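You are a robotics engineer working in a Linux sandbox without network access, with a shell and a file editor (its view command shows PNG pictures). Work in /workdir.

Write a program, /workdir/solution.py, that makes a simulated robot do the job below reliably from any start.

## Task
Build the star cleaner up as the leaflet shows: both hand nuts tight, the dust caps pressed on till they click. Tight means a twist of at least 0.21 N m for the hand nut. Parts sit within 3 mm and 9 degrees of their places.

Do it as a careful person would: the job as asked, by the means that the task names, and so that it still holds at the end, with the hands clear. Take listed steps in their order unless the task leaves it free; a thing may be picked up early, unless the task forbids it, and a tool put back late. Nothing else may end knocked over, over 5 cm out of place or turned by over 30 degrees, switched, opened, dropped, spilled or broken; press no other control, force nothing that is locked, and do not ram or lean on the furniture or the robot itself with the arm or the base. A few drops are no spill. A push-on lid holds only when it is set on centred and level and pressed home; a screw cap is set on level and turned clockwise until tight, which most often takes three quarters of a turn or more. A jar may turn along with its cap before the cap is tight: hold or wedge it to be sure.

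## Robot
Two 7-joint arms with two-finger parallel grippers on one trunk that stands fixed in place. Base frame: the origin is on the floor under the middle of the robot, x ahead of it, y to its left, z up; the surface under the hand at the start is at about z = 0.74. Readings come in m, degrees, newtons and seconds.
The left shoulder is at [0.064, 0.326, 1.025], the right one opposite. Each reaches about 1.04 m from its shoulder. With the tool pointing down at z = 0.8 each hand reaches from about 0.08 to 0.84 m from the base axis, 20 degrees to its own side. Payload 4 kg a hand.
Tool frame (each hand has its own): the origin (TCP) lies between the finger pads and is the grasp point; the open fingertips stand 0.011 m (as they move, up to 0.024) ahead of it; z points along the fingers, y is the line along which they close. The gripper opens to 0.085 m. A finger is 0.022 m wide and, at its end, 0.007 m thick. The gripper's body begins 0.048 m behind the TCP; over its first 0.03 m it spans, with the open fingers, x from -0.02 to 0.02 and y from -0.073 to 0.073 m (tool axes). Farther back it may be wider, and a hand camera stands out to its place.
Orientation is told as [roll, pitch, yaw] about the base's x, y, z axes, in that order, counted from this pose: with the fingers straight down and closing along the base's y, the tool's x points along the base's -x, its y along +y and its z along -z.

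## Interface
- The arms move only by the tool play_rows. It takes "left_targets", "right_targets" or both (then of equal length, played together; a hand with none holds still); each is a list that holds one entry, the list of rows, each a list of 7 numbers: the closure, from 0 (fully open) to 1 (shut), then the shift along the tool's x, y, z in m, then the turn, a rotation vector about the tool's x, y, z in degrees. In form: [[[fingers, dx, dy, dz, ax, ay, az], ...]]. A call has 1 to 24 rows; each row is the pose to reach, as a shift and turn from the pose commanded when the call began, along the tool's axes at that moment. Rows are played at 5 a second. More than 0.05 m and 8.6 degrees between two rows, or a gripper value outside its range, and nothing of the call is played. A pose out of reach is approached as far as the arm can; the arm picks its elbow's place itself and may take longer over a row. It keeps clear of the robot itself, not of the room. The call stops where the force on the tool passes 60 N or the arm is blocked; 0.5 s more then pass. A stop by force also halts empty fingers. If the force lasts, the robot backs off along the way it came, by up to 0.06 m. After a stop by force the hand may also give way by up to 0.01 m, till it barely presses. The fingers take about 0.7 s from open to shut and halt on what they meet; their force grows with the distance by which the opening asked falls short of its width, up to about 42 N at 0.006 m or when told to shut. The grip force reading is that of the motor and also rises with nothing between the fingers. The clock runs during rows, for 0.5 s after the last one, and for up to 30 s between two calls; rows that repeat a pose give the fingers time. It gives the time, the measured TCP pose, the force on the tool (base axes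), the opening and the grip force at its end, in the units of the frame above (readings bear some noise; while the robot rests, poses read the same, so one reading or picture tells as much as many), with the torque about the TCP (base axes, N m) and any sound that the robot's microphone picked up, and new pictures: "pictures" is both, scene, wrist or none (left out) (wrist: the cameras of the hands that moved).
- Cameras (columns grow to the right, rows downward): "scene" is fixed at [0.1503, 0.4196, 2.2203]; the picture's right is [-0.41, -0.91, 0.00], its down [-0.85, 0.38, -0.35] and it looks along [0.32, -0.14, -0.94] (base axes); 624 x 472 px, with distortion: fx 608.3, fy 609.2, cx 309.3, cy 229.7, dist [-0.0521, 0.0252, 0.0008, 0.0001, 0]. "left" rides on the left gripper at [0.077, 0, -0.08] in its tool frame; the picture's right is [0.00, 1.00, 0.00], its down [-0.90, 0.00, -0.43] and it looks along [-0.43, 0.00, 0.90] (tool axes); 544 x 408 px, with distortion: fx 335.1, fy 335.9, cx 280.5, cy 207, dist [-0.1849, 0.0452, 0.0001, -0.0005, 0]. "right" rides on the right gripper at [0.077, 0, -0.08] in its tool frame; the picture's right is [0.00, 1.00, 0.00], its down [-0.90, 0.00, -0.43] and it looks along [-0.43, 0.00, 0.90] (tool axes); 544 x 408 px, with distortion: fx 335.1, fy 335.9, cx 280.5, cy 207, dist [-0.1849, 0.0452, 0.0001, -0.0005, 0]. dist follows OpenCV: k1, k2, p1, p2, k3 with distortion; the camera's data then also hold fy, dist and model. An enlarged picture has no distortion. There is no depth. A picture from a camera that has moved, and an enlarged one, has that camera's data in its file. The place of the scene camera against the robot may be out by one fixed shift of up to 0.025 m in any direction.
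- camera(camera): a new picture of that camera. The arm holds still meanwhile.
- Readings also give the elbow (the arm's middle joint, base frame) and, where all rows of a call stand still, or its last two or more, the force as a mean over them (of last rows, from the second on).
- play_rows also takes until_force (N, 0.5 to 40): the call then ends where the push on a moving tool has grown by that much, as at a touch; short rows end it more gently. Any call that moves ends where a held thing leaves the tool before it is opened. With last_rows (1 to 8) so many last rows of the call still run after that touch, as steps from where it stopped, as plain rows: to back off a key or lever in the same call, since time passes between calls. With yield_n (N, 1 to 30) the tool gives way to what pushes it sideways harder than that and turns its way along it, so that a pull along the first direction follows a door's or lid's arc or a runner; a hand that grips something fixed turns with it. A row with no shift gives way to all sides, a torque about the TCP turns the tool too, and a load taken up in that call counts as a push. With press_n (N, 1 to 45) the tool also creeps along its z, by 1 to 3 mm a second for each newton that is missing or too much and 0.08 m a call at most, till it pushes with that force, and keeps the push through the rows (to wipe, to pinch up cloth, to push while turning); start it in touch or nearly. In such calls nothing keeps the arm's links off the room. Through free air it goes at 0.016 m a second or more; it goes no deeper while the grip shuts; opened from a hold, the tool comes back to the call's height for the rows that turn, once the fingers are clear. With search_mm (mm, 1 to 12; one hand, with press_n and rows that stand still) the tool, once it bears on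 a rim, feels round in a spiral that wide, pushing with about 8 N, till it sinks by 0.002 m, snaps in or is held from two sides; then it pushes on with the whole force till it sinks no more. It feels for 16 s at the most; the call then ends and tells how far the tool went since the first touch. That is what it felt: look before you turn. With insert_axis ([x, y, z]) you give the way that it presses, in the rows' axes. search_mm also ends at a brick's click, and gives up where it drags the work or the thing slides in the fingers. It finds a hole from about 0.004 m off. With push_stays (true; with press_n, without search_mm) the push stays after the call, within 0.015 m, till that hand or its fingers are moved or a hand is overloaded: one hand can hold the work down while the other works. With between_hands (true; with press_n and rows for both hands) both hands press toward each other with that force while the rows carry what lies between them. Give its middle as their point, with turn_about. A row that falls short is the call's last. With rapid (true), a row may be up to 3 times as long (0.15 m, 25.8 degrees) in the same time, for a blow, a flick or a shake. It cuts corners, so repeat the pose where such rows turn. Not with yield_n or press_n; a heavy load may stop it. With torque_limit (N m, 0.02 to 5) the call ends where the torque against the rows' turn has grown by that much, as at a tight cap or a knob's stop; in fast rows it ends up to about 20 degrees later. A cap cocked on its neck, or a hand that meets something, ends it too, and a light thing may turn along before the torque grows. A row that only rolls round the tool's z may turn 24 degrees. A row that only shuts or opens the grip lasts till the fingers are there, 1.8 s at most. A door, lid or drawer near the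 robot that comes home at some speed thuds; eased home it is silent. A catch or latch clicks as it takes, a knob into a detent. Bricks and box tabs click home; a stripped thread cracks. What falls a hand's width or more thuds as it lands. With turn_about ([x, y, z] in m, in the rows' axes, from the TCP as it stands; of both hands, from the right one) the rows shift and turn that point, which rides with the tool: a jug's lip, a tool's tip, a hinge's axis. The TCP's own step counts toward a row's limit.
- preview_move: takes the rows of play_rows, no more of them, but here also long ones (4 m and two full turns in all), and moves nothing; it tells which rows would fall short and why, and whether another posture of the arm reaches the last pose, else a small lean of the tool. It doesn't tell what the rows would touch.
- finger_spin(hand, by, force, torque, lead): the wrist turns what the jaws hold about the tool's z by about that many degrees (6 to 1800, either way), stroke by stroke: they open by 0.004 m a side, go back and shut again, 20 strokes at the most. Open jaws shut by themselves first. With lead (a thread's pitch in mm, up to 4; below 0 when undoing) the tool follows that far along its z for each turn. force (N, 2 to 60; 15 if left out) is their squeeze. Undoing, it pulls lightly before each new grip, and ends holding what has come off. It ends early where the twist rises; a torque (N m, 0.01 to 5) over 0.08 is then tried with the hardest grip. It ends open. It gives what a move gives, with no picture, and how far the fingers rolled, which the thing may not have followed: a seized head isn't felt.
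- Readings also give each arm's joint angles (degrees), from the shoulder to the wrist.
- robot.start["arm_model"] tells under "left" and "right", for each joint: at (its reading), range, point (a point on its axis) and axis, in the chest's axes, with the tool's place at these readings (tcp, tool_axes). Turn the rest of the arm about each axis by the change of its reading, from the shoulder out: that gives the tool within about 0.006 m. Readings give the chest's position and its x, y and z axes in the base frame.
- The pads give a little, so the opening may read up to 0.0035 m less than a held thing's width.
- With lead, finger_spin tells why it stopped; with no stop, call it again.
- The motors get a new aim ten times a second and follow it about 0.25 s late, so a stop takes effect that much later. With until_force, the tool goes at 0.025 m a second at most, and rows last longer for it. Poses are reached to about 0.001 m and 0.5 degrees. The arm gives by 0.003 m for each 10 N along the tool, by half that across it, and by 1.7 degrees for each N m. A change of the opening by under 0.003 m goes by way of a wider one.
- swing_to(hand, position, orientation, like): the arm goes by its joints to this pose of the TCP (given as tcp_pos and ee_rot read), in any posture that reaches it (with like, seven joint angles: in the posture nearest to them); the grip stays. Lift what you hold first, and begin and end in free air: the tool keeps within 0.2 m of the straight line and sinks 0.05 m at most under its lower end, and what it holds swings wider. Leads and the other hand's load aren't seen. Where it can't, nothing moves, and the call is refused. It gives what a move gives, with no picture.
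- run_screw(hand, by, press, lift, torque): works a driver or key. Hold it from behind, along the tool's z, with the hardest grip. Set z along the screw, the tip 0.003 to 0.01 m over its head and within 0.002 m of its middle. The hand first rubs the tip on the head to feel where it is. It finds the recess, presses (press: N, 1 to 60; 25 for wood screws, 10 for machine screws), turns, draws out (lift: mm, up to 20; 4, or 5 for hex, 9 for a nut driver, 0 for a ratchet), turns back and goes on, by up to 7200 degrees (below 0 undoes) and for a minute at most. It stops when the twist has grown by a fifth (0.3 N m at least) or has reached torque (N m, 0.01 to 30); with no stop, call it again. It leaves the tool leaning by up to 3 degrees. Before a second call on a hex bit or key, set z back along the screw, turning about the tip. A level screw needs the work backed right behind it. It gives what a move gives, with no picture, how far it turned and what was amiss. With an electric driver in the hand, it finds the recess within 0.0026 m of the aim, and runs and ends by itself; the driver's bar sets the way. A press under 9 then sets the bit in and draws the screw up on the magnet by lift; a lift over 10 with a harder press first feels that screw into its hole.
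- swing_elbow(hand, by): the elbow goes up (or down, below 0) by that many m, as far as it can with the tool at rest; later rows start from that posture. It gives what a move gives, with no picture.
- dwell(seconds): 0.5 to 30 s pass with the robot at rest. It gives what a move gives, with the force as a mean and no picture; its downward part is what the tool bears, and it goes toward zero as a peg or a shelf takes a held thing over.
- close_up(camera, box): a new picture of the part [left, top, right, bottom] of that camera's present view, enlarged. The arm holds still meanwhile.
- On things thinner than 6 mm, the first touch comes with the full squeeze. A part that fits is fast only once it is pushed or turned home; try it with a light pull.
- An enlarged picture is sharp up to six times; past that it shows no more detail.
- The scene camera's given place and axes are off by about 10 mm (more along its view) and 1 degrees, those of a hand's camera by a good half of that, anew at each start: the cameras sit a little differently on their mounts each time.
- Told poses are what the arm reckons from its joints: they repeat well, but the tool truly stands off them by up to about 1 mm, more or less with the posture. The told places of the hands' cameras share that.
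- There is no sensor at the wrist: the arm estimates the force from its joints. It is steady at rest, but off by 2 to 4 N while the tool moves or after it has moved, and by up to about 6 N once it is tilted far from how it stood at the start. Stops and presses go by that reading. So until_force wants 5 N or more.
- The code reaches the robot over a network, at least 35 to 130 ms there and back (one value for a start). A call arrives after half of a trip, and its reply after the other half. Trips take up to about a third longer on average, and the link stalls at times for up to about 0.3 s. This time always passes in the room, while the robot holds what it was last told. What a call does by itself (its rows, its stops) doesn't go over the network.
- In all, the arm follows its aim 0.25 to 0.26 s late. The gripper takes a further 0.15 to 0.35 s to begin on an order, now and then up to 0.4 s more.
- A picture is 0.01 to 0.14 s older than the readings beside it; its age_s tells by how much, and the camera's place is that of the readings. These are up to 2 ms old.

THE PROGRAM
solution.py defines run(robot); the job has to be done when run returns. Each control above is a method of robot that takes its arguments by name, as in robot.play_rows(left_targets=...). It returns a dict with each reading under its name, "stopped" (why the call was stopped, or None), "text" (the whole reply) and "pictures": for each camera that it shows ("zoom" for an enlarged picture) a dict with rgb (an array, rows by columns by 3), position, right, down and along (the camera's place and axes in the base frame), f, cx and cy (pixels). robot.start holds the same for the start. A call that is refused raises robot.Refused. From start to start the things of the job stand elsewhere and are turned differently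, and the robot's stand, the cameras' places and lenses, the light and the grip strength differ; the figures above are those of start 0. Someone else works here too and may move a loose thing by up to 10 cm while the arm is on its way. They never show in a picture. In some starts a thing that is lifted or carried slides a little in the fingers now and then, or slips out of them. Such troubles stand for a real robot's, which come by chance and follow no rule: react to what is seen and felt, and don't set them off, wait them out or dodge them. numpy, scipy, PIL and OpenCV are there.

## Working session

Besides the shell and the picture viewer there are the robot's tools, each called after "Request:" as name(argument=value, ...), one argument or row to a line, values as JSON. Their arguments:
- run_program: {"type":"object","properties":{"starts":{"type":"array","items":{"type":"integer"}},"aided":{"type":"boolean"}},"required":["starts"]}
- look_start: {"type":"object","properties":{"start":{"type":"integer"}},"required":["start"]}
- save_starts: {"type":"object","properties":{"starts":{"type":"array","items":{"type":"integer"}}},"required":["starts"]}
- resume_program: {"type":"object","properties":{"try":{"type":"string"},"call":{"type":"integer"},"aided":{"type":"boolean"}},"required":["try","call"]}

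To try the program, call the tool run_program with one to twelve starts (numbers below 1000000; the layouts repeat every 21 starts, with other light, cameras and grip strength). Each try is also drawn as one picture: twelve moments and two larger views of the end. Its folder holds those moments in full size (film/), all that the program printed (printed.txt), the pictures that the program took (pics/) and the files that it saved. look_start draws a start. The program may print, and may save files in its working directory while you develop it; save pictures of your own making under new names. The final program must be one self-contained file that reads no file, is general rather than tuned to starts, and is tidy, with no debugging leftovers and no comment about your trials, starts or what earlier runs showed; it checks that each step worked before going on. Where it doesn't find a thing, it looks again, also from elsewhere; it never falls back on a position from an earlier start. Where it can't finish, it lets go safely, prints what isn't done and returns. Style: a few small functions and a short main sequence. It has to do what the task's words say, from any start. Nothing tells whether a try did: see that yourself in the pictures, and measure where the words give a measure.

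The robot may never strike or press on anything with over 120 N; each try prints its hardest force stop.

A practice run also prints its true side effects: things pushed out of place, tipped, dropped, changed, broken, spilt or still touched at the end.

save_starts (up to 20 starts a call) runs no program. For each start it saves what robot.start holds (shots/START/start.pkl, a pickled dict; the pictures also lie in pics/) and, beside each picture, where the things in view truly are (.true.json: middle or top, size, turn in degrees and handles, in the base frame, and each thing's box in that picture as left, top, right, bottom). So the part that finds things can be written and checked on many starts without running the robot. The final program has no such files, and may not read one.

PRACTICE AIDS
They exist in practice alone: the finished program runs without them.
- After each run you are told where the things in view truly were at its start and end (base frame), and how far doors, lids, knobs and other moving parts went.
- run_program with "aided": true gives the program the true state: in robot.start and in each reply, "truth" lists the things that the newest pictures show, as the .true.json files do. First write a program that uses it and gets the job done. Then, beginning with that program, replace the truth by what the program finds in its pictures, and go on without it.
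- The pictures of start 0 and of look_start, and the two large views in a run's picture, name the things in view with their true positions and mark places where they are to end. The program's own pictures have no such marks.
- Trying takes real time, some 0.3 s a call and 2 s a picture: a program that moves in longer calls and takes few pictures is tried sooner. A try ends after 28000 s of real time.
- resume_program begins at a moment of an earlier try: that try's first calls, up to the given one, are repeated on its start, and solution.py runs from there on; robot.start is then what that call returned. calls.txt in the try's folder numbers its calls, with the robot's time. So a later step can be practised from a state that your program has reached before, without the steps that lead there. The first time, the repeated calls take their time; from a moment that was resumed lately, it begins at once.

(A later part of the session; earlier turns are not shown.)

Request:
run_program(
  starts=[42,44,45,47,48,49,50,51],
)

```text
start 42: the program ran to its end; ended at 3157 s after 1370 calls; force stops 0; side effects: none; picture: runs/023_start42/film.png
truly, at the start (base frame, m): orange star wheel middle [0.463, 0.073, 0.747], turned 159.0 degrees; spacer ring middle [0.635, -0.112, 0.747], turned 141.0 degrees; blue star wheel middle [0.704, -0.299, 0.747], turned 157.0 degrees; spacer ring middle [0.496, 0.249, 0.747], turned 98.0 degrees; orange star wheel middle [0.628, 0.305, 0.747], turned 17.0 degrees; spacer ring middle [0.412, 0.192, 0.747], turned 22.0 degrees; blue star wheel middle [0.741, -0.084, 0.747], turned 23.0 degrees; spacer ring middle [0.575, 0.024, 0.747], turned -41.0 degrees; orange star wheel middle [0.566, 0.496, 0.747],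 turned 8.0 degrees; spacer ring middle [0.738, -0.189, 0.747], turned -17.0 degrees; blue star wheel middle [0.57, -0.341, 0.747], turned -158.0 degrees; spacer ring middle [0.527, -0.031, 0.747], turned 83.0 degrees; bridge bar middle [0.797, 0.485, 0.746], turned -89.0 degrees; hand nut middle [0.748, 0.024, 0.749], turned -96.0 degrees; dust cap middle [0.676, -0.192, 0.749], turned -104.0 degrees; hand nut middle [0.593, -0.216, 0.749], turned 67.0 degrees
truly, at the end (base frame, m): orange star wheel middle [0.674, 0.113, 0.843], turned 30.0 degrees; blue star wheel middle [0.674, 0.047, 0.829], turned 152.0 degrees; orange star wheel middle [0.674, 0.113, 0.815], turned 90.0 degrees; blue star wheel middle [0.674, 0.047, 0.857], turned 90.0 degrees; orange star wheel middle [0.674, 0.113, 0.787], turned -85.0 degrees; spacer ring middle [0.675, 0.113, 0.857], turned -51.0 degrees; blue star wheel middle [0.674, 0.047, 0.801], turned 154.0 degrees; bridge bar middle [0.675, 0.08, 0.872], turned 90.0 degrees; hand nut middle [0.674, 0.18, 0.887], turned 34.0 degrees; dust cap middle [0.674, 0.113, 0.887], turned -95.0 degrees; hand nut middle [0.674, -0.02, 0.887], turned -146.0 degrees; dust cap middle [0.674, 0.047, 0.887], turned 160.0 degrees
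The star cleaner is built.

start 44: the program did not end by itself; ended at 247 s after 105 calls; force stops 0; side effects: none; picture: runs/023_start44/film.png
truly, at the start (base frame, m): orange star wheel middle [0.538, 0.097, 0.747], turned 0.0 degrees; spacer ring middle [0.536, -0.014, 0.747], turned -36.0 degrees; blue star wheel middle [0.509, -0.286, 0.747], turned 99.0 degrees; spacer ring middle [0.413, -0.011, 0.747], turned 123.0 degrees; orange star wheel middle [0.384, 0.079, 0.747], turned 103.0 degrees; spacer ring middle [0.368, 0.217, 0.747], turned -37.0 degrees; blue star wheel middle [0.634, -0.22, 0.747], turned -4.0 degrees; spacer ring middle [0.408, -0.115, 0.747], turned -137.0 degrees; orange star wheel middle [0.549, 0.264, 0.747], turned 1.0 degrees; spacer ring middle [0.728, -0.214, 0.747], turned 141.0 degrees; blue star wheel middle [0.65, -0.499, 0.747], turned 163.0 degrees; spacer ring middle [0.782, 0.023, 0.747], turned -72.0 degrees; bridge bar middle [0.789, 0.374, 0.746], turned -114.0 degrees; hand nut middle [0.863, -0.325, 0.749], turned -48.0 degrees; dust cap middle [0.776, -0.504, 0.749], turned 114.0 degrees; hand nut middle [0.628, -0.311, 0.749], turned -140.0 degrees
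truly, at the end (base frame, m): orange star wheel middle [0.538, 0.097, 0.747], turned 0.0 degrees; spacer ring middle [0.536, -0.014, 0.747], turned -36.0 degrees; blue star wheel middle [0.509, -0.286, 0.747], turned 99.0 degrees; spacer ring middle [0.413, -0.011, 0.747], turned 123.0 degrees; orange star wheel middle [0.384, 0.079, 0.747], turned 103.0 degrees; spacer ring middle [0.368, 0.217, 0.747], turned -37.0 degrees; blue star wheel middle [0.634, -0.22, 0.747], turned -4.0 degrees; spacer ring middle [0.408, -0.115, 0.747], turned -137.0 degrees; orange star wheel middle [0.673, -0.022, 0.787], turned -120.0 degrees; spacer ring middle [0.728, -0.214, 0.747], turned 141.0 degrees; blue star wheel middle [0.65, -0.499, 0.747], turned 163.0 degrees; spacer ring middle [0.782, 0.023, 0.747], turned -72.0 degrees; bridge bar middle [0.789, 0.374, 0.746], turned -114.0 degrees; hand nut middle [0.863, -0.325, 0.749], turned -48.0 degrees; dust cap middle [0.776, -0.504, 0.749], turned 114.0 degrees; hand nut middle [0.628, -0.311, 0.749], turned -140.0 degrees

start 45: the program ran to its end; ended at 2785 s after 1589 calls; force stops 0; side effects: none; picture: runs/023_start45/film.png
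truly, at the start (base frame, m): orange star wheel middle [0.49, 0.161, 0.747], turned -18.0 degrees; spacer ring middle [0.567, -0.18, 0.747], turned 56.0 degrees; blue star wheel middle [0.581, -0.419, 0.747], turned 66.0 degrees; spacer ring middle [0.706, 0.104, 0.747], turned 136.0 degrees; orange star wheel middle [0.451, 0.005, 0.747], turned -82.0 degrees; spacer ring middle [0.773, -0.08, 0.747], turned 25.0 degrees; blue star wheel middle [0.333, -0.269, 0.747], turned -110.0 degrees; spacer ring middle [0.397, -0.146, 0.747], turned -116.0 degrees; orange star wheel middle [0.605, 0.328, 0.747], turned 172.0 degrees; spacer ring middle [0.549, -0.12, 0.747], turned 17.0 degrees; blue star wheel middle [0.718, -0.352, 0.747], turned 36.0 degrees; spacer ring middle [0.538, 0.052, 0.747], turned -52.0 degrees; bridge bar middle [0.792, 0.253, 0.746], turned -50.0 degrees; hand nut middle [0.592, -0.064, 0.749], turned 135.0 degrees; dust cap middle [0.687, -0.482, 0.749], turned 66.0 degrees; hand nut middle [0.794, -0.492, 0.749], turned -170.0 degrees
truly, at the end (base frame, m): orange star wheel middle [0.674, -0.037, 0.843], turned 150.0 degrees; spacer ring middle [0.674, -0.103, 0.787], turned 179.0 degrees; blue star wheel middle [0.674, -0.103, 0.801], turned 150.0 degrees; spacer ring middle [0.674, -0.103, 0.843], turned -108.0 degrees; orange star wheel middle [0.674, -0.037, 0.787], turned -150.0 degrees; spacer ring middle [0.674, -0.036, 0.829], turned 98.0 degrees; blue star wheel middle [0.674, -0.103, 0.829], turned -24.0 degrees; spacer ring middle [0.674, -0.103, 0.815], turned 157.0 degrees; orange star wheel middle [0.674, -0.037, 0.815], turned -147.0 degrees; spacer ring middle [0.674, -0.036, 0.801], turned 24.0 degrees; blue star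 wheel middle [0.674, -0.102, 0.857], turned -150.0 degrees; spacer ring middle [1.005, 0.182, 0.747], turned -85.0 degrees; bridge bar middle [0.792, 0.253, 0.746], turned -50.0 degrees; hand nut middle [0.592, -0.063, 0.749], turned 135.0 degrees; dust cap middle [0.687, -0.482, 0.749], turned 66.0 degrees; hand nut middle [0.794, -0.492, 0.749], turned -170.0 degrees
Not finished: no spacer ring was found. Not yet in place:

start 47: the program did not end by itself; ended at 764 s after 344 calls; force stops 0; side effects: none; picture: runs/023_start47/film.png
truly, at the start (base frame, m): orange star wheel middle [0.511, 0.49, 0.747], turned 89.0 degrees; spacer ring middle [0.505, 0.253, 0.747], turned -102.0 degrees; blue star wheel middle [0.41, 0.048, 0.747], turned -158.0 degrees; spacer ring middle [0.438, 0.378, 0.747], turned 51.0 degrees; orange star wheel middle [0.68, 0.463, 0.747], turned -73.0 degrees; spacer ring middle [0.597, -0.066, 0.747], turned -121.0 degrees; blue star wheel middle [0.544, 0.138, 0.747], turned -73.0 degrees; spacer ring middle [0.564, 0.251, 0.747], turned -22.0 degrees; orange star wheel middle [0.58, 0.699, 0.747], turned 55.0 degrees; spacer ring middle [0.765, 0.31, 0.747], turned 142.0 degrees; blue star wheel middle [0.637, -0.187, 0.747], turned -21.0 degrees; spacer ring middle [0.544, 0.405, 0.747], turned -60.0 degrees; bridge bar middle [0.788, 0.628, 0.746], turned -3.0 degrees; hand nut middle [0.687, 0.009, 0.749], turned -124.0 degrees; dust cap middle [0.761, -0.116, 0.749], turned -50.0 degrees; hand nut middle [0.76, 0.147, 0.749], turned -171.0 degrees
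truly, at the end (base frame, m): orange star wheel middle [0.674, 0.313, 0.815], turned -31.0 degrees; spacer ring middle [0.581, 0.279, 0.747], turned -133.0 degrees; blue star wheel middle [0.674, 0.247, 0.829], turned -150.0 degrees; spacer ring middle [0.674, 0.313, 0.801], turned -37.0 degrees; orange star wheel middle [0.664, 0.358, 0.837], turned -151.0 degrees; spacer ring middle [0.597, -0.066, 0.747], turned -121.0 degrees; blue star wheel middle [0.674, 0.247, 0.801], turned -155.0 degrees; spacer ring middle [0.674, 0.314, 0.829], turned -155.0 degrees; orange star wheel middle [0.674, 0.313, 0.787], turned -90.0 degrees; spacer ring middle [0.674, 0.247, 0.815], turned 52.0 degrees; blue star wheel middle [0.637, -0.187, 0.747], turned -21.0 degrees; spacer ring middle [0.674, 0.247, 0.787], turned -165.0 degrees; bridge bar middle [0.788, 0.628, 0.746], turned -3.0 degrees; hand nut middle [0.687, 0.009, 0.749], turned -124.0 degrees; dust cap middle [0.761, -0.116, 0.749], turned -50.0 degrees; hand nut middle [0.76, 0.147, 0.749], turned -171.0 degrees

start 48: the program ran to its end; ended at 3268 s after 1585 calls; force stops 0; side effects: none; picture: runs/023_start48/film.png
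truly, at the start (base frame, m): orange star wheel middle [0.506, 0.109, 0.747], turned -165.0 degrees; spacer ring middle [0.557, -0.262, 0.747], turned 119.0 degrees; blue star wheel middle [0.541, -0.08, 0.747], turned 141.0 degrees; spacer ring middle [0.622, 0.175, 0.747], turned -20.0 degrees; orange star wheel middle [0.641, 0.062, 0.747], turned 107.0 degrees; spacer ring middle [0.527, -0.183, 0.747], turned 62.0 degrees; blue star wheel middle [0.648, -0.334, 0.747], turned 170.0 degrees; spacer ring middle [0.785, -0.262, 0.747], turned 151.0 degrees; orange star wheel middle [0.58, 0.275, 0.747], turned -31.0 degrees; spacer ring middle [0.774, -0.105, 0.747], turned -130.0 degrees; blue star wheel middle [0.328, -0.31, 0.747], turned 69.0 degrees; spacer ring middle [0.399, 0.029, 0.747], turned -30.0 degrees; bridge bar middle [0.762, 0.137, 0.746], turned 77.0 degrees; hand nut middle [0.629, -0.484, 0.749], turned -8.0 degrees; dust cap middle [0.66, -0.539, 0.749], turned -168.0 degrees; hand nut middle [0.742, -0.395, 0.749], turned 140.0 degrees
truly, at the end (base frame, m): orange star wheel middle [0.674, -0.087, 0.787], turned -90.0 degrees; blue star wheel middle [0.674, -0.152, 0.857], turned 30.0 degrees; orange star wheel middle [0.674, -0.086, 0.815], turned -90.0 degrees; spacer ring middle [0.674, -0.086, 0.801], turned 155.0 degrees; blue star wheel middle [0.674, -0.153, 0.801], turned 30.0 degrees; spacer ring middle [0.674, -0.152, 0.815], turned -70.0 degrees; orange star wheel middle [0.674, -0.087, 0.843], turned 25.0 degrees; blue star wheel middle [0.674, -0.152, 0.829], turned 32.0 degrees; bridge bar middle [0.674, -0.12, 0.872], turned -90.0 degrees; hand nut middle [0.674, -0.22, 0.887], turned 82.0 degrees; dust cap middle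 [0.674, -0.219, 0.906], turned -70.0 degrees; hand nut middle [0.674, -0.02, 0.887], turned -149.0 degrees; dust cap middle [0.674, -0.087, 0.887], turned 111.0 degrees
Not finished: no dust cap was found. Not yet in place:

start 49: the program ran to its end; ended at 1346 s after 660 calls; force stops 0; side effects: none; picture: runs/023_start49/film.png
truly, at the start (base frame, m): orange star wheel middle [0.517, 0.132, 0.747], turned -102.0 degrees; spacer ring middle [0.427, 0.034, 0.747], turned 131.0 degrees; blue star wheel middle [0.355, -0.269, 0.747], turned 147.0 degrees; spacer ring middle [0.513, -0.101, 0.747], turned -40.0 degrees; orange star wheel middle [0.662, 0.116, 0.747], turned -20.0 degrees; spacer ring middle [0.511, -0.042, 0.747], turned 43.0 degrees; blue star wheel middle [0.611, -0.295, 0.747], turned 44.0 degrees; spacer ring middle [0.584, -0.117, 0.747], turned -54.0 degrees; orange star wheel middle [0.532, 0.339, 0.747], turned 88.0 degrees; spacer ring middle [0.428, -0.025, 0.747], turned -176.0 degrees; blue star wheel middle [0.524, -0.489, 0.747], turned -10.0 degrees; spacer ring middle [0.771, -0.02, 0.747], turned -34.0 degrees; bridge bar middle [0.722, 0.305, 0.746], turned 111.0 degrees; hand nut middle [0.719, -0.548, 0.749], turned -163.0 degrees; dust cap middle [0.78, -0.162, 0.749], turned -42.0 degrees; hand nut middle [0.747, -0.312, 0.749], turned 2.0 degrees
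truly, at the end (base frame, m): orange star wheel middle [0.674, -0.037, 0.787], turned -29.0 degrees; blue star wheel middle [0.674, -0.103, 0.857], turned -90.0 degrees; orange star wheel middle [0.674, -0.037, 0.815], turned 29.0 degrees; spacer ring middle [0.674, -0.037, 0.857], turned 81.0 degrees; blue star wheel middle [0.674, -0.103, 0.829], turned 150.0 degrees; spacer ring middle [0.674, -0.036, 0.829], turned -113.0 degrees; orange star wheel middle [0.674, -0.036, 0.843], turned 89.0 degrees; spacer ring middle [0.674, -0.036, 0.801], turned -129.0 degrees; blue star wheel middle [0.674, -0.103, 0.801], turned 92.0 degrees; bridge bar middle [0.565, 0.015, 0.756], turned -92.0 degrees; hand nut middle [0.719, -0.548, 0.749], turned -163.0 degrees; dust cap middle [0.78, -0.162, 0.749], turned -42.0 degrees; hand nut middle [0.747, -0.312, 0.749], turned 2.0 degrees; dust cap middle [0.812, -0.346, 0.749], turned -33.0 degrees
Not finished: no bridge bar was found. Not yet in place:

start 50: the program ran to its end; ended at 2958 s after 1708 calls; force stops 0; side effects: none; picture: runs/023_start50/film.png
truly, at the start (base frame, m): orange star wheel middle [0.491, 0.17, 0.747], turned -78.0 degrees; spacer ring middle [0.387, -0.182, 0.747], turned -145.0 degrees; blue star wheel middle [0.502, -0.392, 0.747], turned 150.0 degrees; spacer ring middle [0.381, -0.097, 0.747], turned 20.0 degrees; orange star wheel middle [0.638, 0.282, 0.747], turned -152.0 degrees; spacer ring middle [0.512, -0.089, 0.747], turned 172.0 degrees; blue star wheel middle [0.675, -0.261, 0.747], turned -59.0 degrees; spacer ring middle [0.579, -0.201, 0.747], turned -67.0 degrees; orange star wheel middle [0.516, 0.332, 0.747], turned 85.0 degrees; spacer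 ring middle [0.454, -0.045, 0.747], turned -133.0 degrees; blue star wheel middle [0.645, -0.41, 0.747], turned 83.0 degrees; spacer ring middle [0.585, 0.106, 0.747], turned -27.0 degrees; bridge bar middle [0.767, 0.298, 0.746], turned -89.0 degrees; hand nut middle [0.56, 0.005, 0.749], turned -80.0 degrees; dust cap middle [0.774, -0.243, 0.749], turned -90.0 degrees; hand nut middle [0.913, -0.315, 0.749], turned -85.0 degrees
truly, at the end (base frame, m): orange star wheel middle [0.674, 0.013, 0.815], turned -154.0 degrees; spacer ring middle [0.674, 0.013, 0.829], turned -179.0 degrees; blue star wheel middle [0.674, -0.053, 0.857], turned -149.0 degrees; spacer ring middle [0.658, -0.019, 0.796], turned 106.0 degrees; orange star wheel middle [0.674, 0.014, 0.787], turned 90.0 degrees; spacer ring middle [0.674, 0.013, 0.801], turned 122.0 degrees; blue star wheel middle [0.674, -0.053, 0.829], turned 34.0 degrees; orange star wheel middle [0.674, 0.013, 0.843], turned 148.0 degrees; blue star wheel middle [0.674, -0.053, 0.801], turned -149.0 degrees; bridge bar middle [0.767, 0.298, 0.746], turned -89.0 degrees; hand nut middle [0.56, 0.005, 0.749], turned -80.0 degrees; dust cap middle [0.774, -0.243, 0.749], turned -90.0 degrees; hand nut middle [0.913, -0.315, 0.749], turned -85.0 degrees; dust cap middle [0.765, -0.147, 0.749], turned 129.0 degrees
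Not finished: no spacer ring was found. Not yet in place:

start 51: the program ran to its end; ended at 1321 s after 626 calls; force stops 0; side effects: none; picture: runs/023_start51/film.png
truly, at the start (base frame, m): orange star wheel middle [0.532, 0.169, 0.747], turned -90.0 degrees; spacer ring middle [0.772, 0.003, 0.747], turned 143.0 degrees; blue star wheel middle [0.554, -0.186, 0.747], turned -23.0 degrees; spacer ring middle [0.557, 0.019, 0.747], turned -140.0 degrees; orange star wheel middle [0.709, 0.123, 0.747], turned -33.0 degrees; spacer ring middle [0.559, -0.098, 0.747], turned 180.0 degrees; blue star wheel middle [0.714, -0.267, 0.747], turned 90.0 degrees; spacer ring middle [0.342, 0.119, 0.747], turned -45.0 degrees; orange star wheel middle [0.465, 0.288, 0.747], turned -110.0 degrees; spacer ring middle [0.429, -0.097, 0.747], turned -49.0 degrees; blue star wheel middle [0.503, -0.507, 0.747], turned -1.0 degrees; spacer ring middle [0.49, -0.034, 0.747], turned -82.0 degrees; bridge bar middle [0.9, 0.286, 0.746], turned -104.0 degrees; hand nut middle [0.69, -0.377, 0.749], turned 34.0 degrees; dust cap middle [0.751, -0.124, 0.749], turned 28.0 degrees; hand nut middle [0.627, -0.458, 0.749], turned 174.0 degrees
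truly, at the end (base frame, m): orange star wheel middle [0.674, -0.037, 0.787], turned 150.0 degrees; blue star wheel middle [0.674, -0.103, 0.857], turned 30.0 degrees; spacer ring middle [0.674, -0.036, 0.829], turned -77.0 degrees; orange star wheel middle [0.674, -0.036, 0.815], turned 31.0 degrees; spacer ring middle [0.674, -0.036, 0.801], turned -72.0 degrees; blue star wheel middle [0.674, -0.103, 0.829], turned 146.0 degrees; spacer ring middle [0.675, -0.037, 0.857], turned 27.0 degrees; orange star wheel middle [0.674, -0.037, 0.843], turned -90.0 degrees; blue star wheel middle [0.674, -0.103, 0.801], turned 144.0 degrees; bridge bar middle [0.569, -0.072, 0.746], turned -99.0 degrees; hand nut middle [0.69, -0.377, 0.749], turned 34.0 degrees; dust cap middle [0.619, -0.27, 0.749], turned 34.0 degrees; hand nut middle [0.627, -0.458, 0.749], turned 174.0 degrees; dust cap middle [0.824, -0.363, 0.749], turned -108.0 degrees
Not finished: the bridge bar is not where it was. Not yet in place:
```

```bash
cd /workdir; ls; ls runs | tail -12; wc -l src/*.py; ls runs/023_start44
```

```text
dev
pics
runs
shots
solution.py
src
start0
021_start45
021_start47
021_start48
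022_start4
023_start42
023_start44
023_start45
023_start47
023_start48
023_start49
023_start50
023_start51
  223 src/a_arm.py
  101 src/b_shapes.py
  204 src/c_vision.py
  169 src/d_bench.py
  217 src/e_handling.py
  127 src/e_stray.py
  190 src/f_job.py
 1231 total
calls.txt
film
film.png
log.txt
pics
printed.txt
solution.py
view000.pkl
view001.pkl
view002.pkl
view003.pkl
view004.pkl
view005.pkl
view006.pkl
view007.pkl
view008.pkl
view009.pkl
view010.pkl
view011.pkl
view012.pkl
view013.pkl
view014.pkl
view015.pkl
view016.pkl
view017.pkl
view018.pkl
view019.pkl
view020.pkl
view021.pkl
view022.pkl
view023.pkl
view024.pkl
view025.pkl
view026.pkl
view027.pkl
view028.pkl
view029.pkl
view030.pkl
view031.pkl
view032.pkl
view033.pkl
view034.pkl
view035.pkl
view036.pkl
view037.pkl
view038.pkl
view039.pkl
view040.pkl
```

```bash
cd /workdir; cat src/a_arm.py src/b_shapes.py
```

```text
"""Build the star cleaner: wheels and spacers on the shafts, bridge bar, hand nuts, dust caps.

Lengths are in m and angles in degrees.  A place is (x, y, z of the foot, yaw) in the base frame.
"""
import re
from contextlib import suppress
from dataclasses import dataclass, replace
from functools import lru_cache
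from itertools import islice, product

import cv2
import numpy as np
from scipy.ndimage import gaussian_filter, maximum_filter
from scipy.optimize import least_squares
from scipy.spatial.transform import Rotation

TABLE = 0.740
UP = np.array([0.0, 0.0, 1.0])
TOOL_DOWN = np.diag([-1.0, 1.0, -1.0])
HAND_LENGTH = 0.31          # from the wrist's centre to the TCP
ARM_REACH = 0.730           # from the shoulder to the wrist's centre, with the elbow still a little bent
FULL_WIDTH = 0.0855
CAMERA_HEIGHT = 1.15


class Setback(Exception):
    """Something went wrong that is worth another try; part is the one that has to be looked for again."""

    def __init__(self, what, part=None):
        super().__init__(what)
        self.part = part


class Unfinished(Exception):
    """A step cannot be done."""


def turn(yaw):
    return Rotation.from_euler("z", yaw, degrees=True).as_matrix()


def tool_axes(angles):
    return Rotation.from_euler("xyz", angles, degrees=True).as_matrix() @ TOOL_DOWN


def tool_angles(axes):
    return Rotation.from_matrix(axes @ TOOL_DOWN).as_euler("xyz", degrees=True)


def rotation_vector(matrix):
    return Rotation.from_matrix(matrix).as_rotvec(degrees=True)


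def wrap(angle, period=360):
    return (angle + period / 2) % period - period / 2


def outside(*gaps):
    """The distance from a box or cylinder, given how far a point lies beyond each of its bounds."""
    return np.linalg.norm(np.maximum(gaps, 0), axis=0) + np.minimum(np.max(gaps, 0), 0)


def fingertip(width):
    """How far the fingertips stand ahead of the TCP at this opening."""
    return np.sqrt(0.05715 ** 2 - (width / 2 - 0.0052) ** 2) - 0.0323


def hand_balls(width):
    """The hand as balls (x, y, z, radius) in the tool frame."""
    half, tip = width / 2, fingertip(width)
    finger = [(x, half + 0.004, tip - 0.004, 0.004) for x in (-0.007, 0.007)] + [
        (0, half + 0.003, tip - 0.022, 0.012), (0, half + 0.016, tip - 0.052, 0.016),
        (0, 0.052, -0.068, 0.018), (0, 0.025, -0.068, 0.02), (0.05, 0.028, -0.15, 0.028)]
    body = [(0, 0, -0.068, 0.02), (0.077, 0, -0.088, 0.02), (0.05, 0, -0.11, 0.022), (-0.04, 0, -0.11, 0.02),
            (0, 0, -0.118, 0.04)] + [(0, 0, z, 0.047) for z in (-0.16, -0.21, -0.26, -0.31)]
    return np.array(finger + [(x, -y, z, r) for x, y, z, r in finger] + body)


class Arm:
    """One arm.  It keeps track of the commanded pose, which the rows of a call refer to."""

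    def __init__(self, robot, name, side):
        self.robot, self.name, self.side = robot, name, side
        self.shoulder = np.array([0.06, 0.33 * side, 1.025])
        self.home = np.array([0.36, 0.44 * side, 1.08])
        self.mount_yaw = 180 - 90 * side        # over the base, the fingers close across the row of uprights
        self.camera_error = np.zeros(6)
        self.base = self.grasp = None
        self.width = FULL_WIDTH
        self.reply = robot.start
        self.position, self.axes = self.measured()

    def reading(self, name):
        return self.reply[f"{self.name}_{name}"]

    def measured(self):
        return np.array(self.reading("tcp_pos")), tool_axes(self.reading("ee_rot"))

    def call(self, control, **arguments):
        """Use a control after which the commanded pose is only known from the readings."""
        self.reply = getattr(self.robot, control)(**arguments)
        self.position, self.axes = self.measured()
        return self.reply["text"]

    def easy_yaw(self, position):
        """The yaw at which the last joint is in the middle of its range."""
        return 180 + np.degrees(np.arctan2(position[1] - self.shoulder[1], position[0] - self.shoulder[0]))

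    def shortfall(self, position, axes):
        """The turn (a rotation vector) by which the tool has to lean for the arm to reach this pose."""
        back, inward = -axes[:, 2], self.shoulder - position
        span = np.linalg.norm(inward)
        allowed = np.arccos(np.clip((HAND_LENGTH ** 2 + span ** 2 - ARM_REACH ** 2) / (2 * HAND_LENGTH * span), -1, 1))
        axis = np.cross(back, inward)
        return axis / np.linalg.norm(axis) * np.degrees(max(0, np.arccos(back @ inward / span) - allowed))

    def reaches(self, position, axes, slack=0.0):
        return np.linalg.norm(self.shortfall(position, axes)) <= slack

    def serves(self, position, margin=0.0):
        """Whether the hand keeps clear of the other, parked one there."""
        return position[1] * self.side > margin - 0.22

    def overlook(self, x, y):
        """The pose in which the camera looks straight down on this spot from high up."""
        axes = tool_axes([0, 25, self.easy_yaw((x, y))])
        return np.array([x, y, CAMERA_HEIGHT]) - axes @ [0.077, 0, -0.08], axes

    def path(self, start, goal, step=0.04):
        """Poses on the straight way between two (position, axes), leaning the tool where the arm is too short."""
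        ends = []
        for position, axes in (start, goal):
            roll, pitch, yaw = tool_angles(axes)
            ends.append(np.r_[position, roll, pitch, self.easy_yaw(position) + wrap(yaw - self.easy_yaw(position))])
        way = ends[1] - ends[0]
        count = int(max(np.linalg.norm(way[:3]) / step, np.linalg.norm(way[3:]) / 7.5)) + 1
        while True:
            poses = []
            for pose in np.linspace(*ends, count + 1):
                axes = tool_axes(pose[3:])
                lean = Rotation.from_rotvec(self.shortfall(pose[:3], axes), degrees=True)
                poses.append((pose[:3], lean.as_matrix() @ axes))
            if all(np.linalg.norm(rotation_vector(a[1].T @ b[1])) < 7.6 for a, b in zip(poses, poses[1:])):
                return poses[1:]
            count += 1

    def play(self, poses, **options):
        """Play the poses; returns whether the last one was reached."""
        for first in range(0, len(poses), 20):
            batch = poses[first:first + 20]
            rows = [[1 - self.width / FULL_WIDTH, *(self.axes.T @ (position - self.position)),
                     *rotation_vector(self.axes.T @ axes)] for position, axes in batch + batch[-1:]]
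            self.reply = self.robot.play_rows(**{f"{self.name}_targets": [np.array(rows).tolist()]}, **options)
            (position, axes), (told_position, told_axes) = batch[-1], self.measured()
            miss, twist = told_position - position, rotation_vector(told_axes @ axes.T)
            arrived = not self.reply["stopped"] and np.linalg.norm(miss) < 0.004 and np.linalg.norm(twist) < 2
            if arrived:
                miss *= min(0.25 + 2 * np.linalg.norm(position - self.position), 0.8)
            elif options and not self.reply["stopped"]:     # it only gave way to what it presses on
                miss *= 0
            twist *= 0.3 if np.linalg.norm(twist) < 1 else 1
            self.position, self.axes = position + miss, Rotation.from_rotvec(twist, degrees=True).as_matrix() @ axes
            if not arrived:
                return False
        return True

    def move(self, position, axes=None, step=0.04, **options):
        return self.play(self.path((self.position, self.axes), (position, self.axes if axes is None else axes), step), **options)

    def grip(self, width):
        self.width = width
        self.play([(self.position, self.axes)])

    def check_hold(self):
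        if self.grasp and (self.reading("opening") < self.grasp.width - 0.005 or "left the tool" in self.reply["text"]):
            kind, self.grasp = self.grasp.part.kind, None
            raise Setback(f"the {kind.name} slipped out of the fingers", Part(kind, np.r_[self.position, 0]))

    def unfold(self):
        """Swing home in the elbow-up posture from which every later pose is reached without meeting a joint's end."""
        heading = self.easy_yaw(self.home) - 180
        for _ in range(3):
            self.move(np.r_[self.position[:2], max(self.position[2] + 0.02, 1.02)])
            with suppress(self.robot.Refused):
                return self.call("swing_to", hand=self.name, position=self.home.tolist(),
                                 orientation=[0, 0, wrap(180 + heading)], like=[-self.side * heading, 10, 0, 90, 0, 80, 0])

    def look(self, box=None):
        reply = self.robot.close_up(camera=self.name, box=box) if box else self.robot.camera(camera=self.name)
        return View(self, reply["pictures"]["zoom" if box else self.name])


class View:
    """A picture of a hand's camera, and the way from points in the room to its pixels."""

    def __init__(self, arm, picture):
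        self.arm, self.picture = arm, picture
        self.rgb = picture["rgb"].astype(np.float32) + 4
        self.tool = arm.measured()
        self.width = arm.reading("opening")

    def camera(self, error=None):
        error = self.arm.camera_error if error is None else error
        axes = Rotation.from_matrix([self.picture[key] for key in ("right", "down", "along")]).as_matrix()
        return self.picture["position"] + error[:3] @ axes, Rotation.from_rotvec(-error[3:]).as_matrix() @ axes

    def project(self, points, error=None):
        origin, axes = self.camera(error)
        local = (points - origin) @ axes.T
        x, y = (np.clip(local[..., k] / np.maximum(local[..., 2], 1e-3), -1.5, 1.5) for k in (0, 1))
        k1, k2, p1, p2, k3 = self.picture.get("dist", np.zeros(5))
        r = x * x + y * y
        gain = 1 + r * (k1 + r * (k2 + r * k3))
        fx, fy = self.picture["f"], self.picture.get("fy", self.picture["f"])
        return np.stack([self.picture["cx"] - 0.5 + fx * (x * gain + 2 * p1 * x * y + p2 * (r + 2 * x * x)),
                         self.picture["cy"] - 0.5 + fy * (y * gain + 2 * p2 * x * y + p1 * (r + 2 * y * y))], -1)

    def inside(self, pixels, margin=2):
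        return ((pixels > margin) & (pixels < np.array(self.rgb.shape[1::-1]) - 1 - margin)).all(-1)

    def sample(self, image, points):
        """The image's values where a 2D array of points shows; zero outside the picture."""
        return cv2.remap(image, self.project(points).astype(np.float32), None, cv2.INTER_LINEAR)


def rim(corners, z, face=1, hole=False, closed=True, spacing=0.002):
    """Edge points round a face that looks up (1) or down (-1): place, direction, and the normals of face and wall."""
    corners = np.c_[corners, np.broadcast_to(z, len(corners))]
    points = []
    for a, b in zip(corners, np.roll(corners, -1, 0) if closed else corners[1:]):
        count, way = max(1, round(np.linalg.norm(b - a) / spacing)), (b - a) / np.linalg.norm(b - a)
        points += [[a + (b - a) * (k + 0.5) / count, way, face * UP, np.cross(way, UP) * (not hole)] for k in range(count)]
    return np.array(points)


def round_wall(radius, foot, top):
    """Edge points of a round wall; they only show where they lie on its outline."""
    return np.array([[turn(yaw) @ [radius, 0, z], UP, turn(yaw - 7.5)[:, 0], turn(yaw + 7.5)[:, 0]]
                     for yaw in range(0, 360, 15) for z in np.arange(foot + 0.001, top, 0.0015)])


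def circle(radius, count=40, y=0.0, phase=0.0):
    angles = np.radians(phase) + np.arange(count) * 2 * np.pi / count
    return np.c_[radius * np.cos(angles), y + radius * np.sin(angles)]


def rectangle(half_x, half_y):
    return np.array([(1, 1), (-1, 1), (-1, -1), (1, -1)]) * [half_x, half_y]


def prism(corners, foot, top, **options):
    return np.vstack([rim(corners, top, **options), rim(corners, foot, -1, **options)])


def wheel_edges():
    arm = np.array([(15, -7.1), (43, -4.1), (46, -1.7), (46, 1.7), (43, 4.1), (15, 7.1)]) / 1000
    arms = [prism(arm @ turn(yaw)[:2, :2].T, 0.002, 0.012, closed=False, spacing=0.004) for yaw in range(0, 360, 60)]
    return np.vstack(arms + [rim(circle(0.00843, 6, phase=30), 0.014, hole=True, spacing=0.001)])


def nut_edges():
    lobes = 0.0152 + 0.0008 * np.cos(np.arange(48) * np.pi / 3)
    return np.vstack([prism(circle(lobes, 48), 0.006, 0.019), rim(circle(0.0045, 32), 0.019, hole=True)])


def bar_edges():
    holes = [rim(circle(radius, 20, y)[:, ::-1], 0.012, hole=True)
             for radius, y in ((0.0045, -POST), (0.0055, -SHAFT), (0.0055, SHAFT), (0.0045, POST))]
    return np.vstack(holes + [prism(rectangle(0.116, 0.016), 0, 0.012, spacing=0.005)])


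@dataclass(eq=False)
class Kind:
    """A kind of part.  Its yaw points along a wheel's arm, a nut's lobe or the bar."""
    name: str
    edges: np.ndarray
    height: float
    radius: float           # of its outline round its middle (the bar: round its centre line)
    width: float            # the opening at which the fingers hold it
    period: float = 0       # the turn after which it looks the same; 0 if it is round
    grip_yaw: float = 0     # the tool's yaw against its own in a good grip
    half_length: float = 0
    proper: object = None   # for the shape of a part that lies askew: its kind, its spin and its tilt
    spin: float = 0
    tilt: float = 0

    def __post_init__(self):
        self.proper = self.proper or self
        self.tipping = Rotation.from_euler("zy", [self.spin, -self.tilt], degrees=True).as_matrix()


SHAFT, POST = 0.033, 0.100      # the uprights stand this far to either side of the base's middle
DECK, SHOULDER, PIN_TOP = TABLE + 0.040, TABLE + 0.126, TABLE + 0.152
ORANGE = Kind("orange star wheel", wheel_edges(), 0.014, 0.046, 0.0584, 60)
BLUE = Kind("blue star wheel", wheel_edges(), 0.014, 0.046, 0.0584, 60)
WHEELS = ORANGE, BLUE
RING = Kind("spacer ring", np.vstack([prism(circle(0.0152), 0, 0.014), rim(circle(0.0085), 0.014, hole=True)]), 0.014, 0.015, 0.030)
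BAR = Kind("bridge bar", bar_edges(), 0.012, 0.018, 0.032, 180, half_length=0.104)
NUT = Kind("hand nut", nut_edges(), 0.019, 0.016, 0.0293, 45, 22.5)
CAP = Kind("dust cap", prism(circle(0.0107), 0, 0.015), 0.018, 0.011, 0.0216)
UNDERSIDES = {
    RING: [round_wall(0.0152, 0, 0.014), rim(circle(0.0085), 0, -1, True)],
    CAP: [round_wall(0.0107, 0, 0.015), rim(circle(0.0055), 0, -1, True)],
    NUT: [round_wall(0.0155, 0.006, 0.019), rim(circle(0.009), 0, -1), rim(circle(0.003, 20), 0, -1, True)]}
NEEDED = {ORANGE: 3, BLUE: 3, RING: 6, BAR: 1, NUT: 2, CAP: 2}
POST_EDGES = np.vstack([rim(circle(0.0087), 0.1257), rim(circle(0.003, 20), 0.1512)])
SHAFT_EDGES = np.vstack([rim(circle(0.0081, 6), 0.122, spacing=0.001), rim(circle(0.0036, 24), 0.1493)])
UPRIGHT_EDGES = np.vstack([edges + np.outer([1, 0, 0, 0], [0, side * y, 0])
                           for edges, y in ((POST_EDGES, POST), (SHAFT_EDGES, SHAFT)) for side in (1, -1)])
BASE_EDGES = np.vstack([prism(rectangle(0.05, 0.12), 0.004, 0.038, spacing=0.006), UPRIGHT_EDGES])
LEAFLET_SIZE = np.array([0.144, 0.21, 0.26])        # it leans back: its depth, half its width, its height
LEAFLET_EDGES = rim(rectangle(*LEAFLET_SIZE[:2]).clip([0, -1]), np.array([1, 0, 0, 1]) * LEAFLET_SIZE[2] + 0.002,
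                    closed=False, spacing=0.005)


def ways_to_lie(kind):
    """The shapes in which a fallen part may come to rest."""
    spins, most = (0, 30) if kind in WHEELS else [kind.grip_yaw], 180 if kind in (NUT, CAP) else 90
    for spin, tilt in [(0, 0), *product(spins, range(15, most + 1, 15))]:
        shape = replace(kind, spin=spin, tilt=tilt)
        shape.edges = np.vstack([kind.edges, *UNDERSIDES.get(kind, [])]) @ shape.tipping.T
        shape.edges[:, 0] -= [*shape.tipping[:2, 2] * kind.height / 2, shape.edges[:, 0, 2].min() if tilt else 0]
        shape.height = shape.edges[:, 0, 2].max()
        yield shape
```

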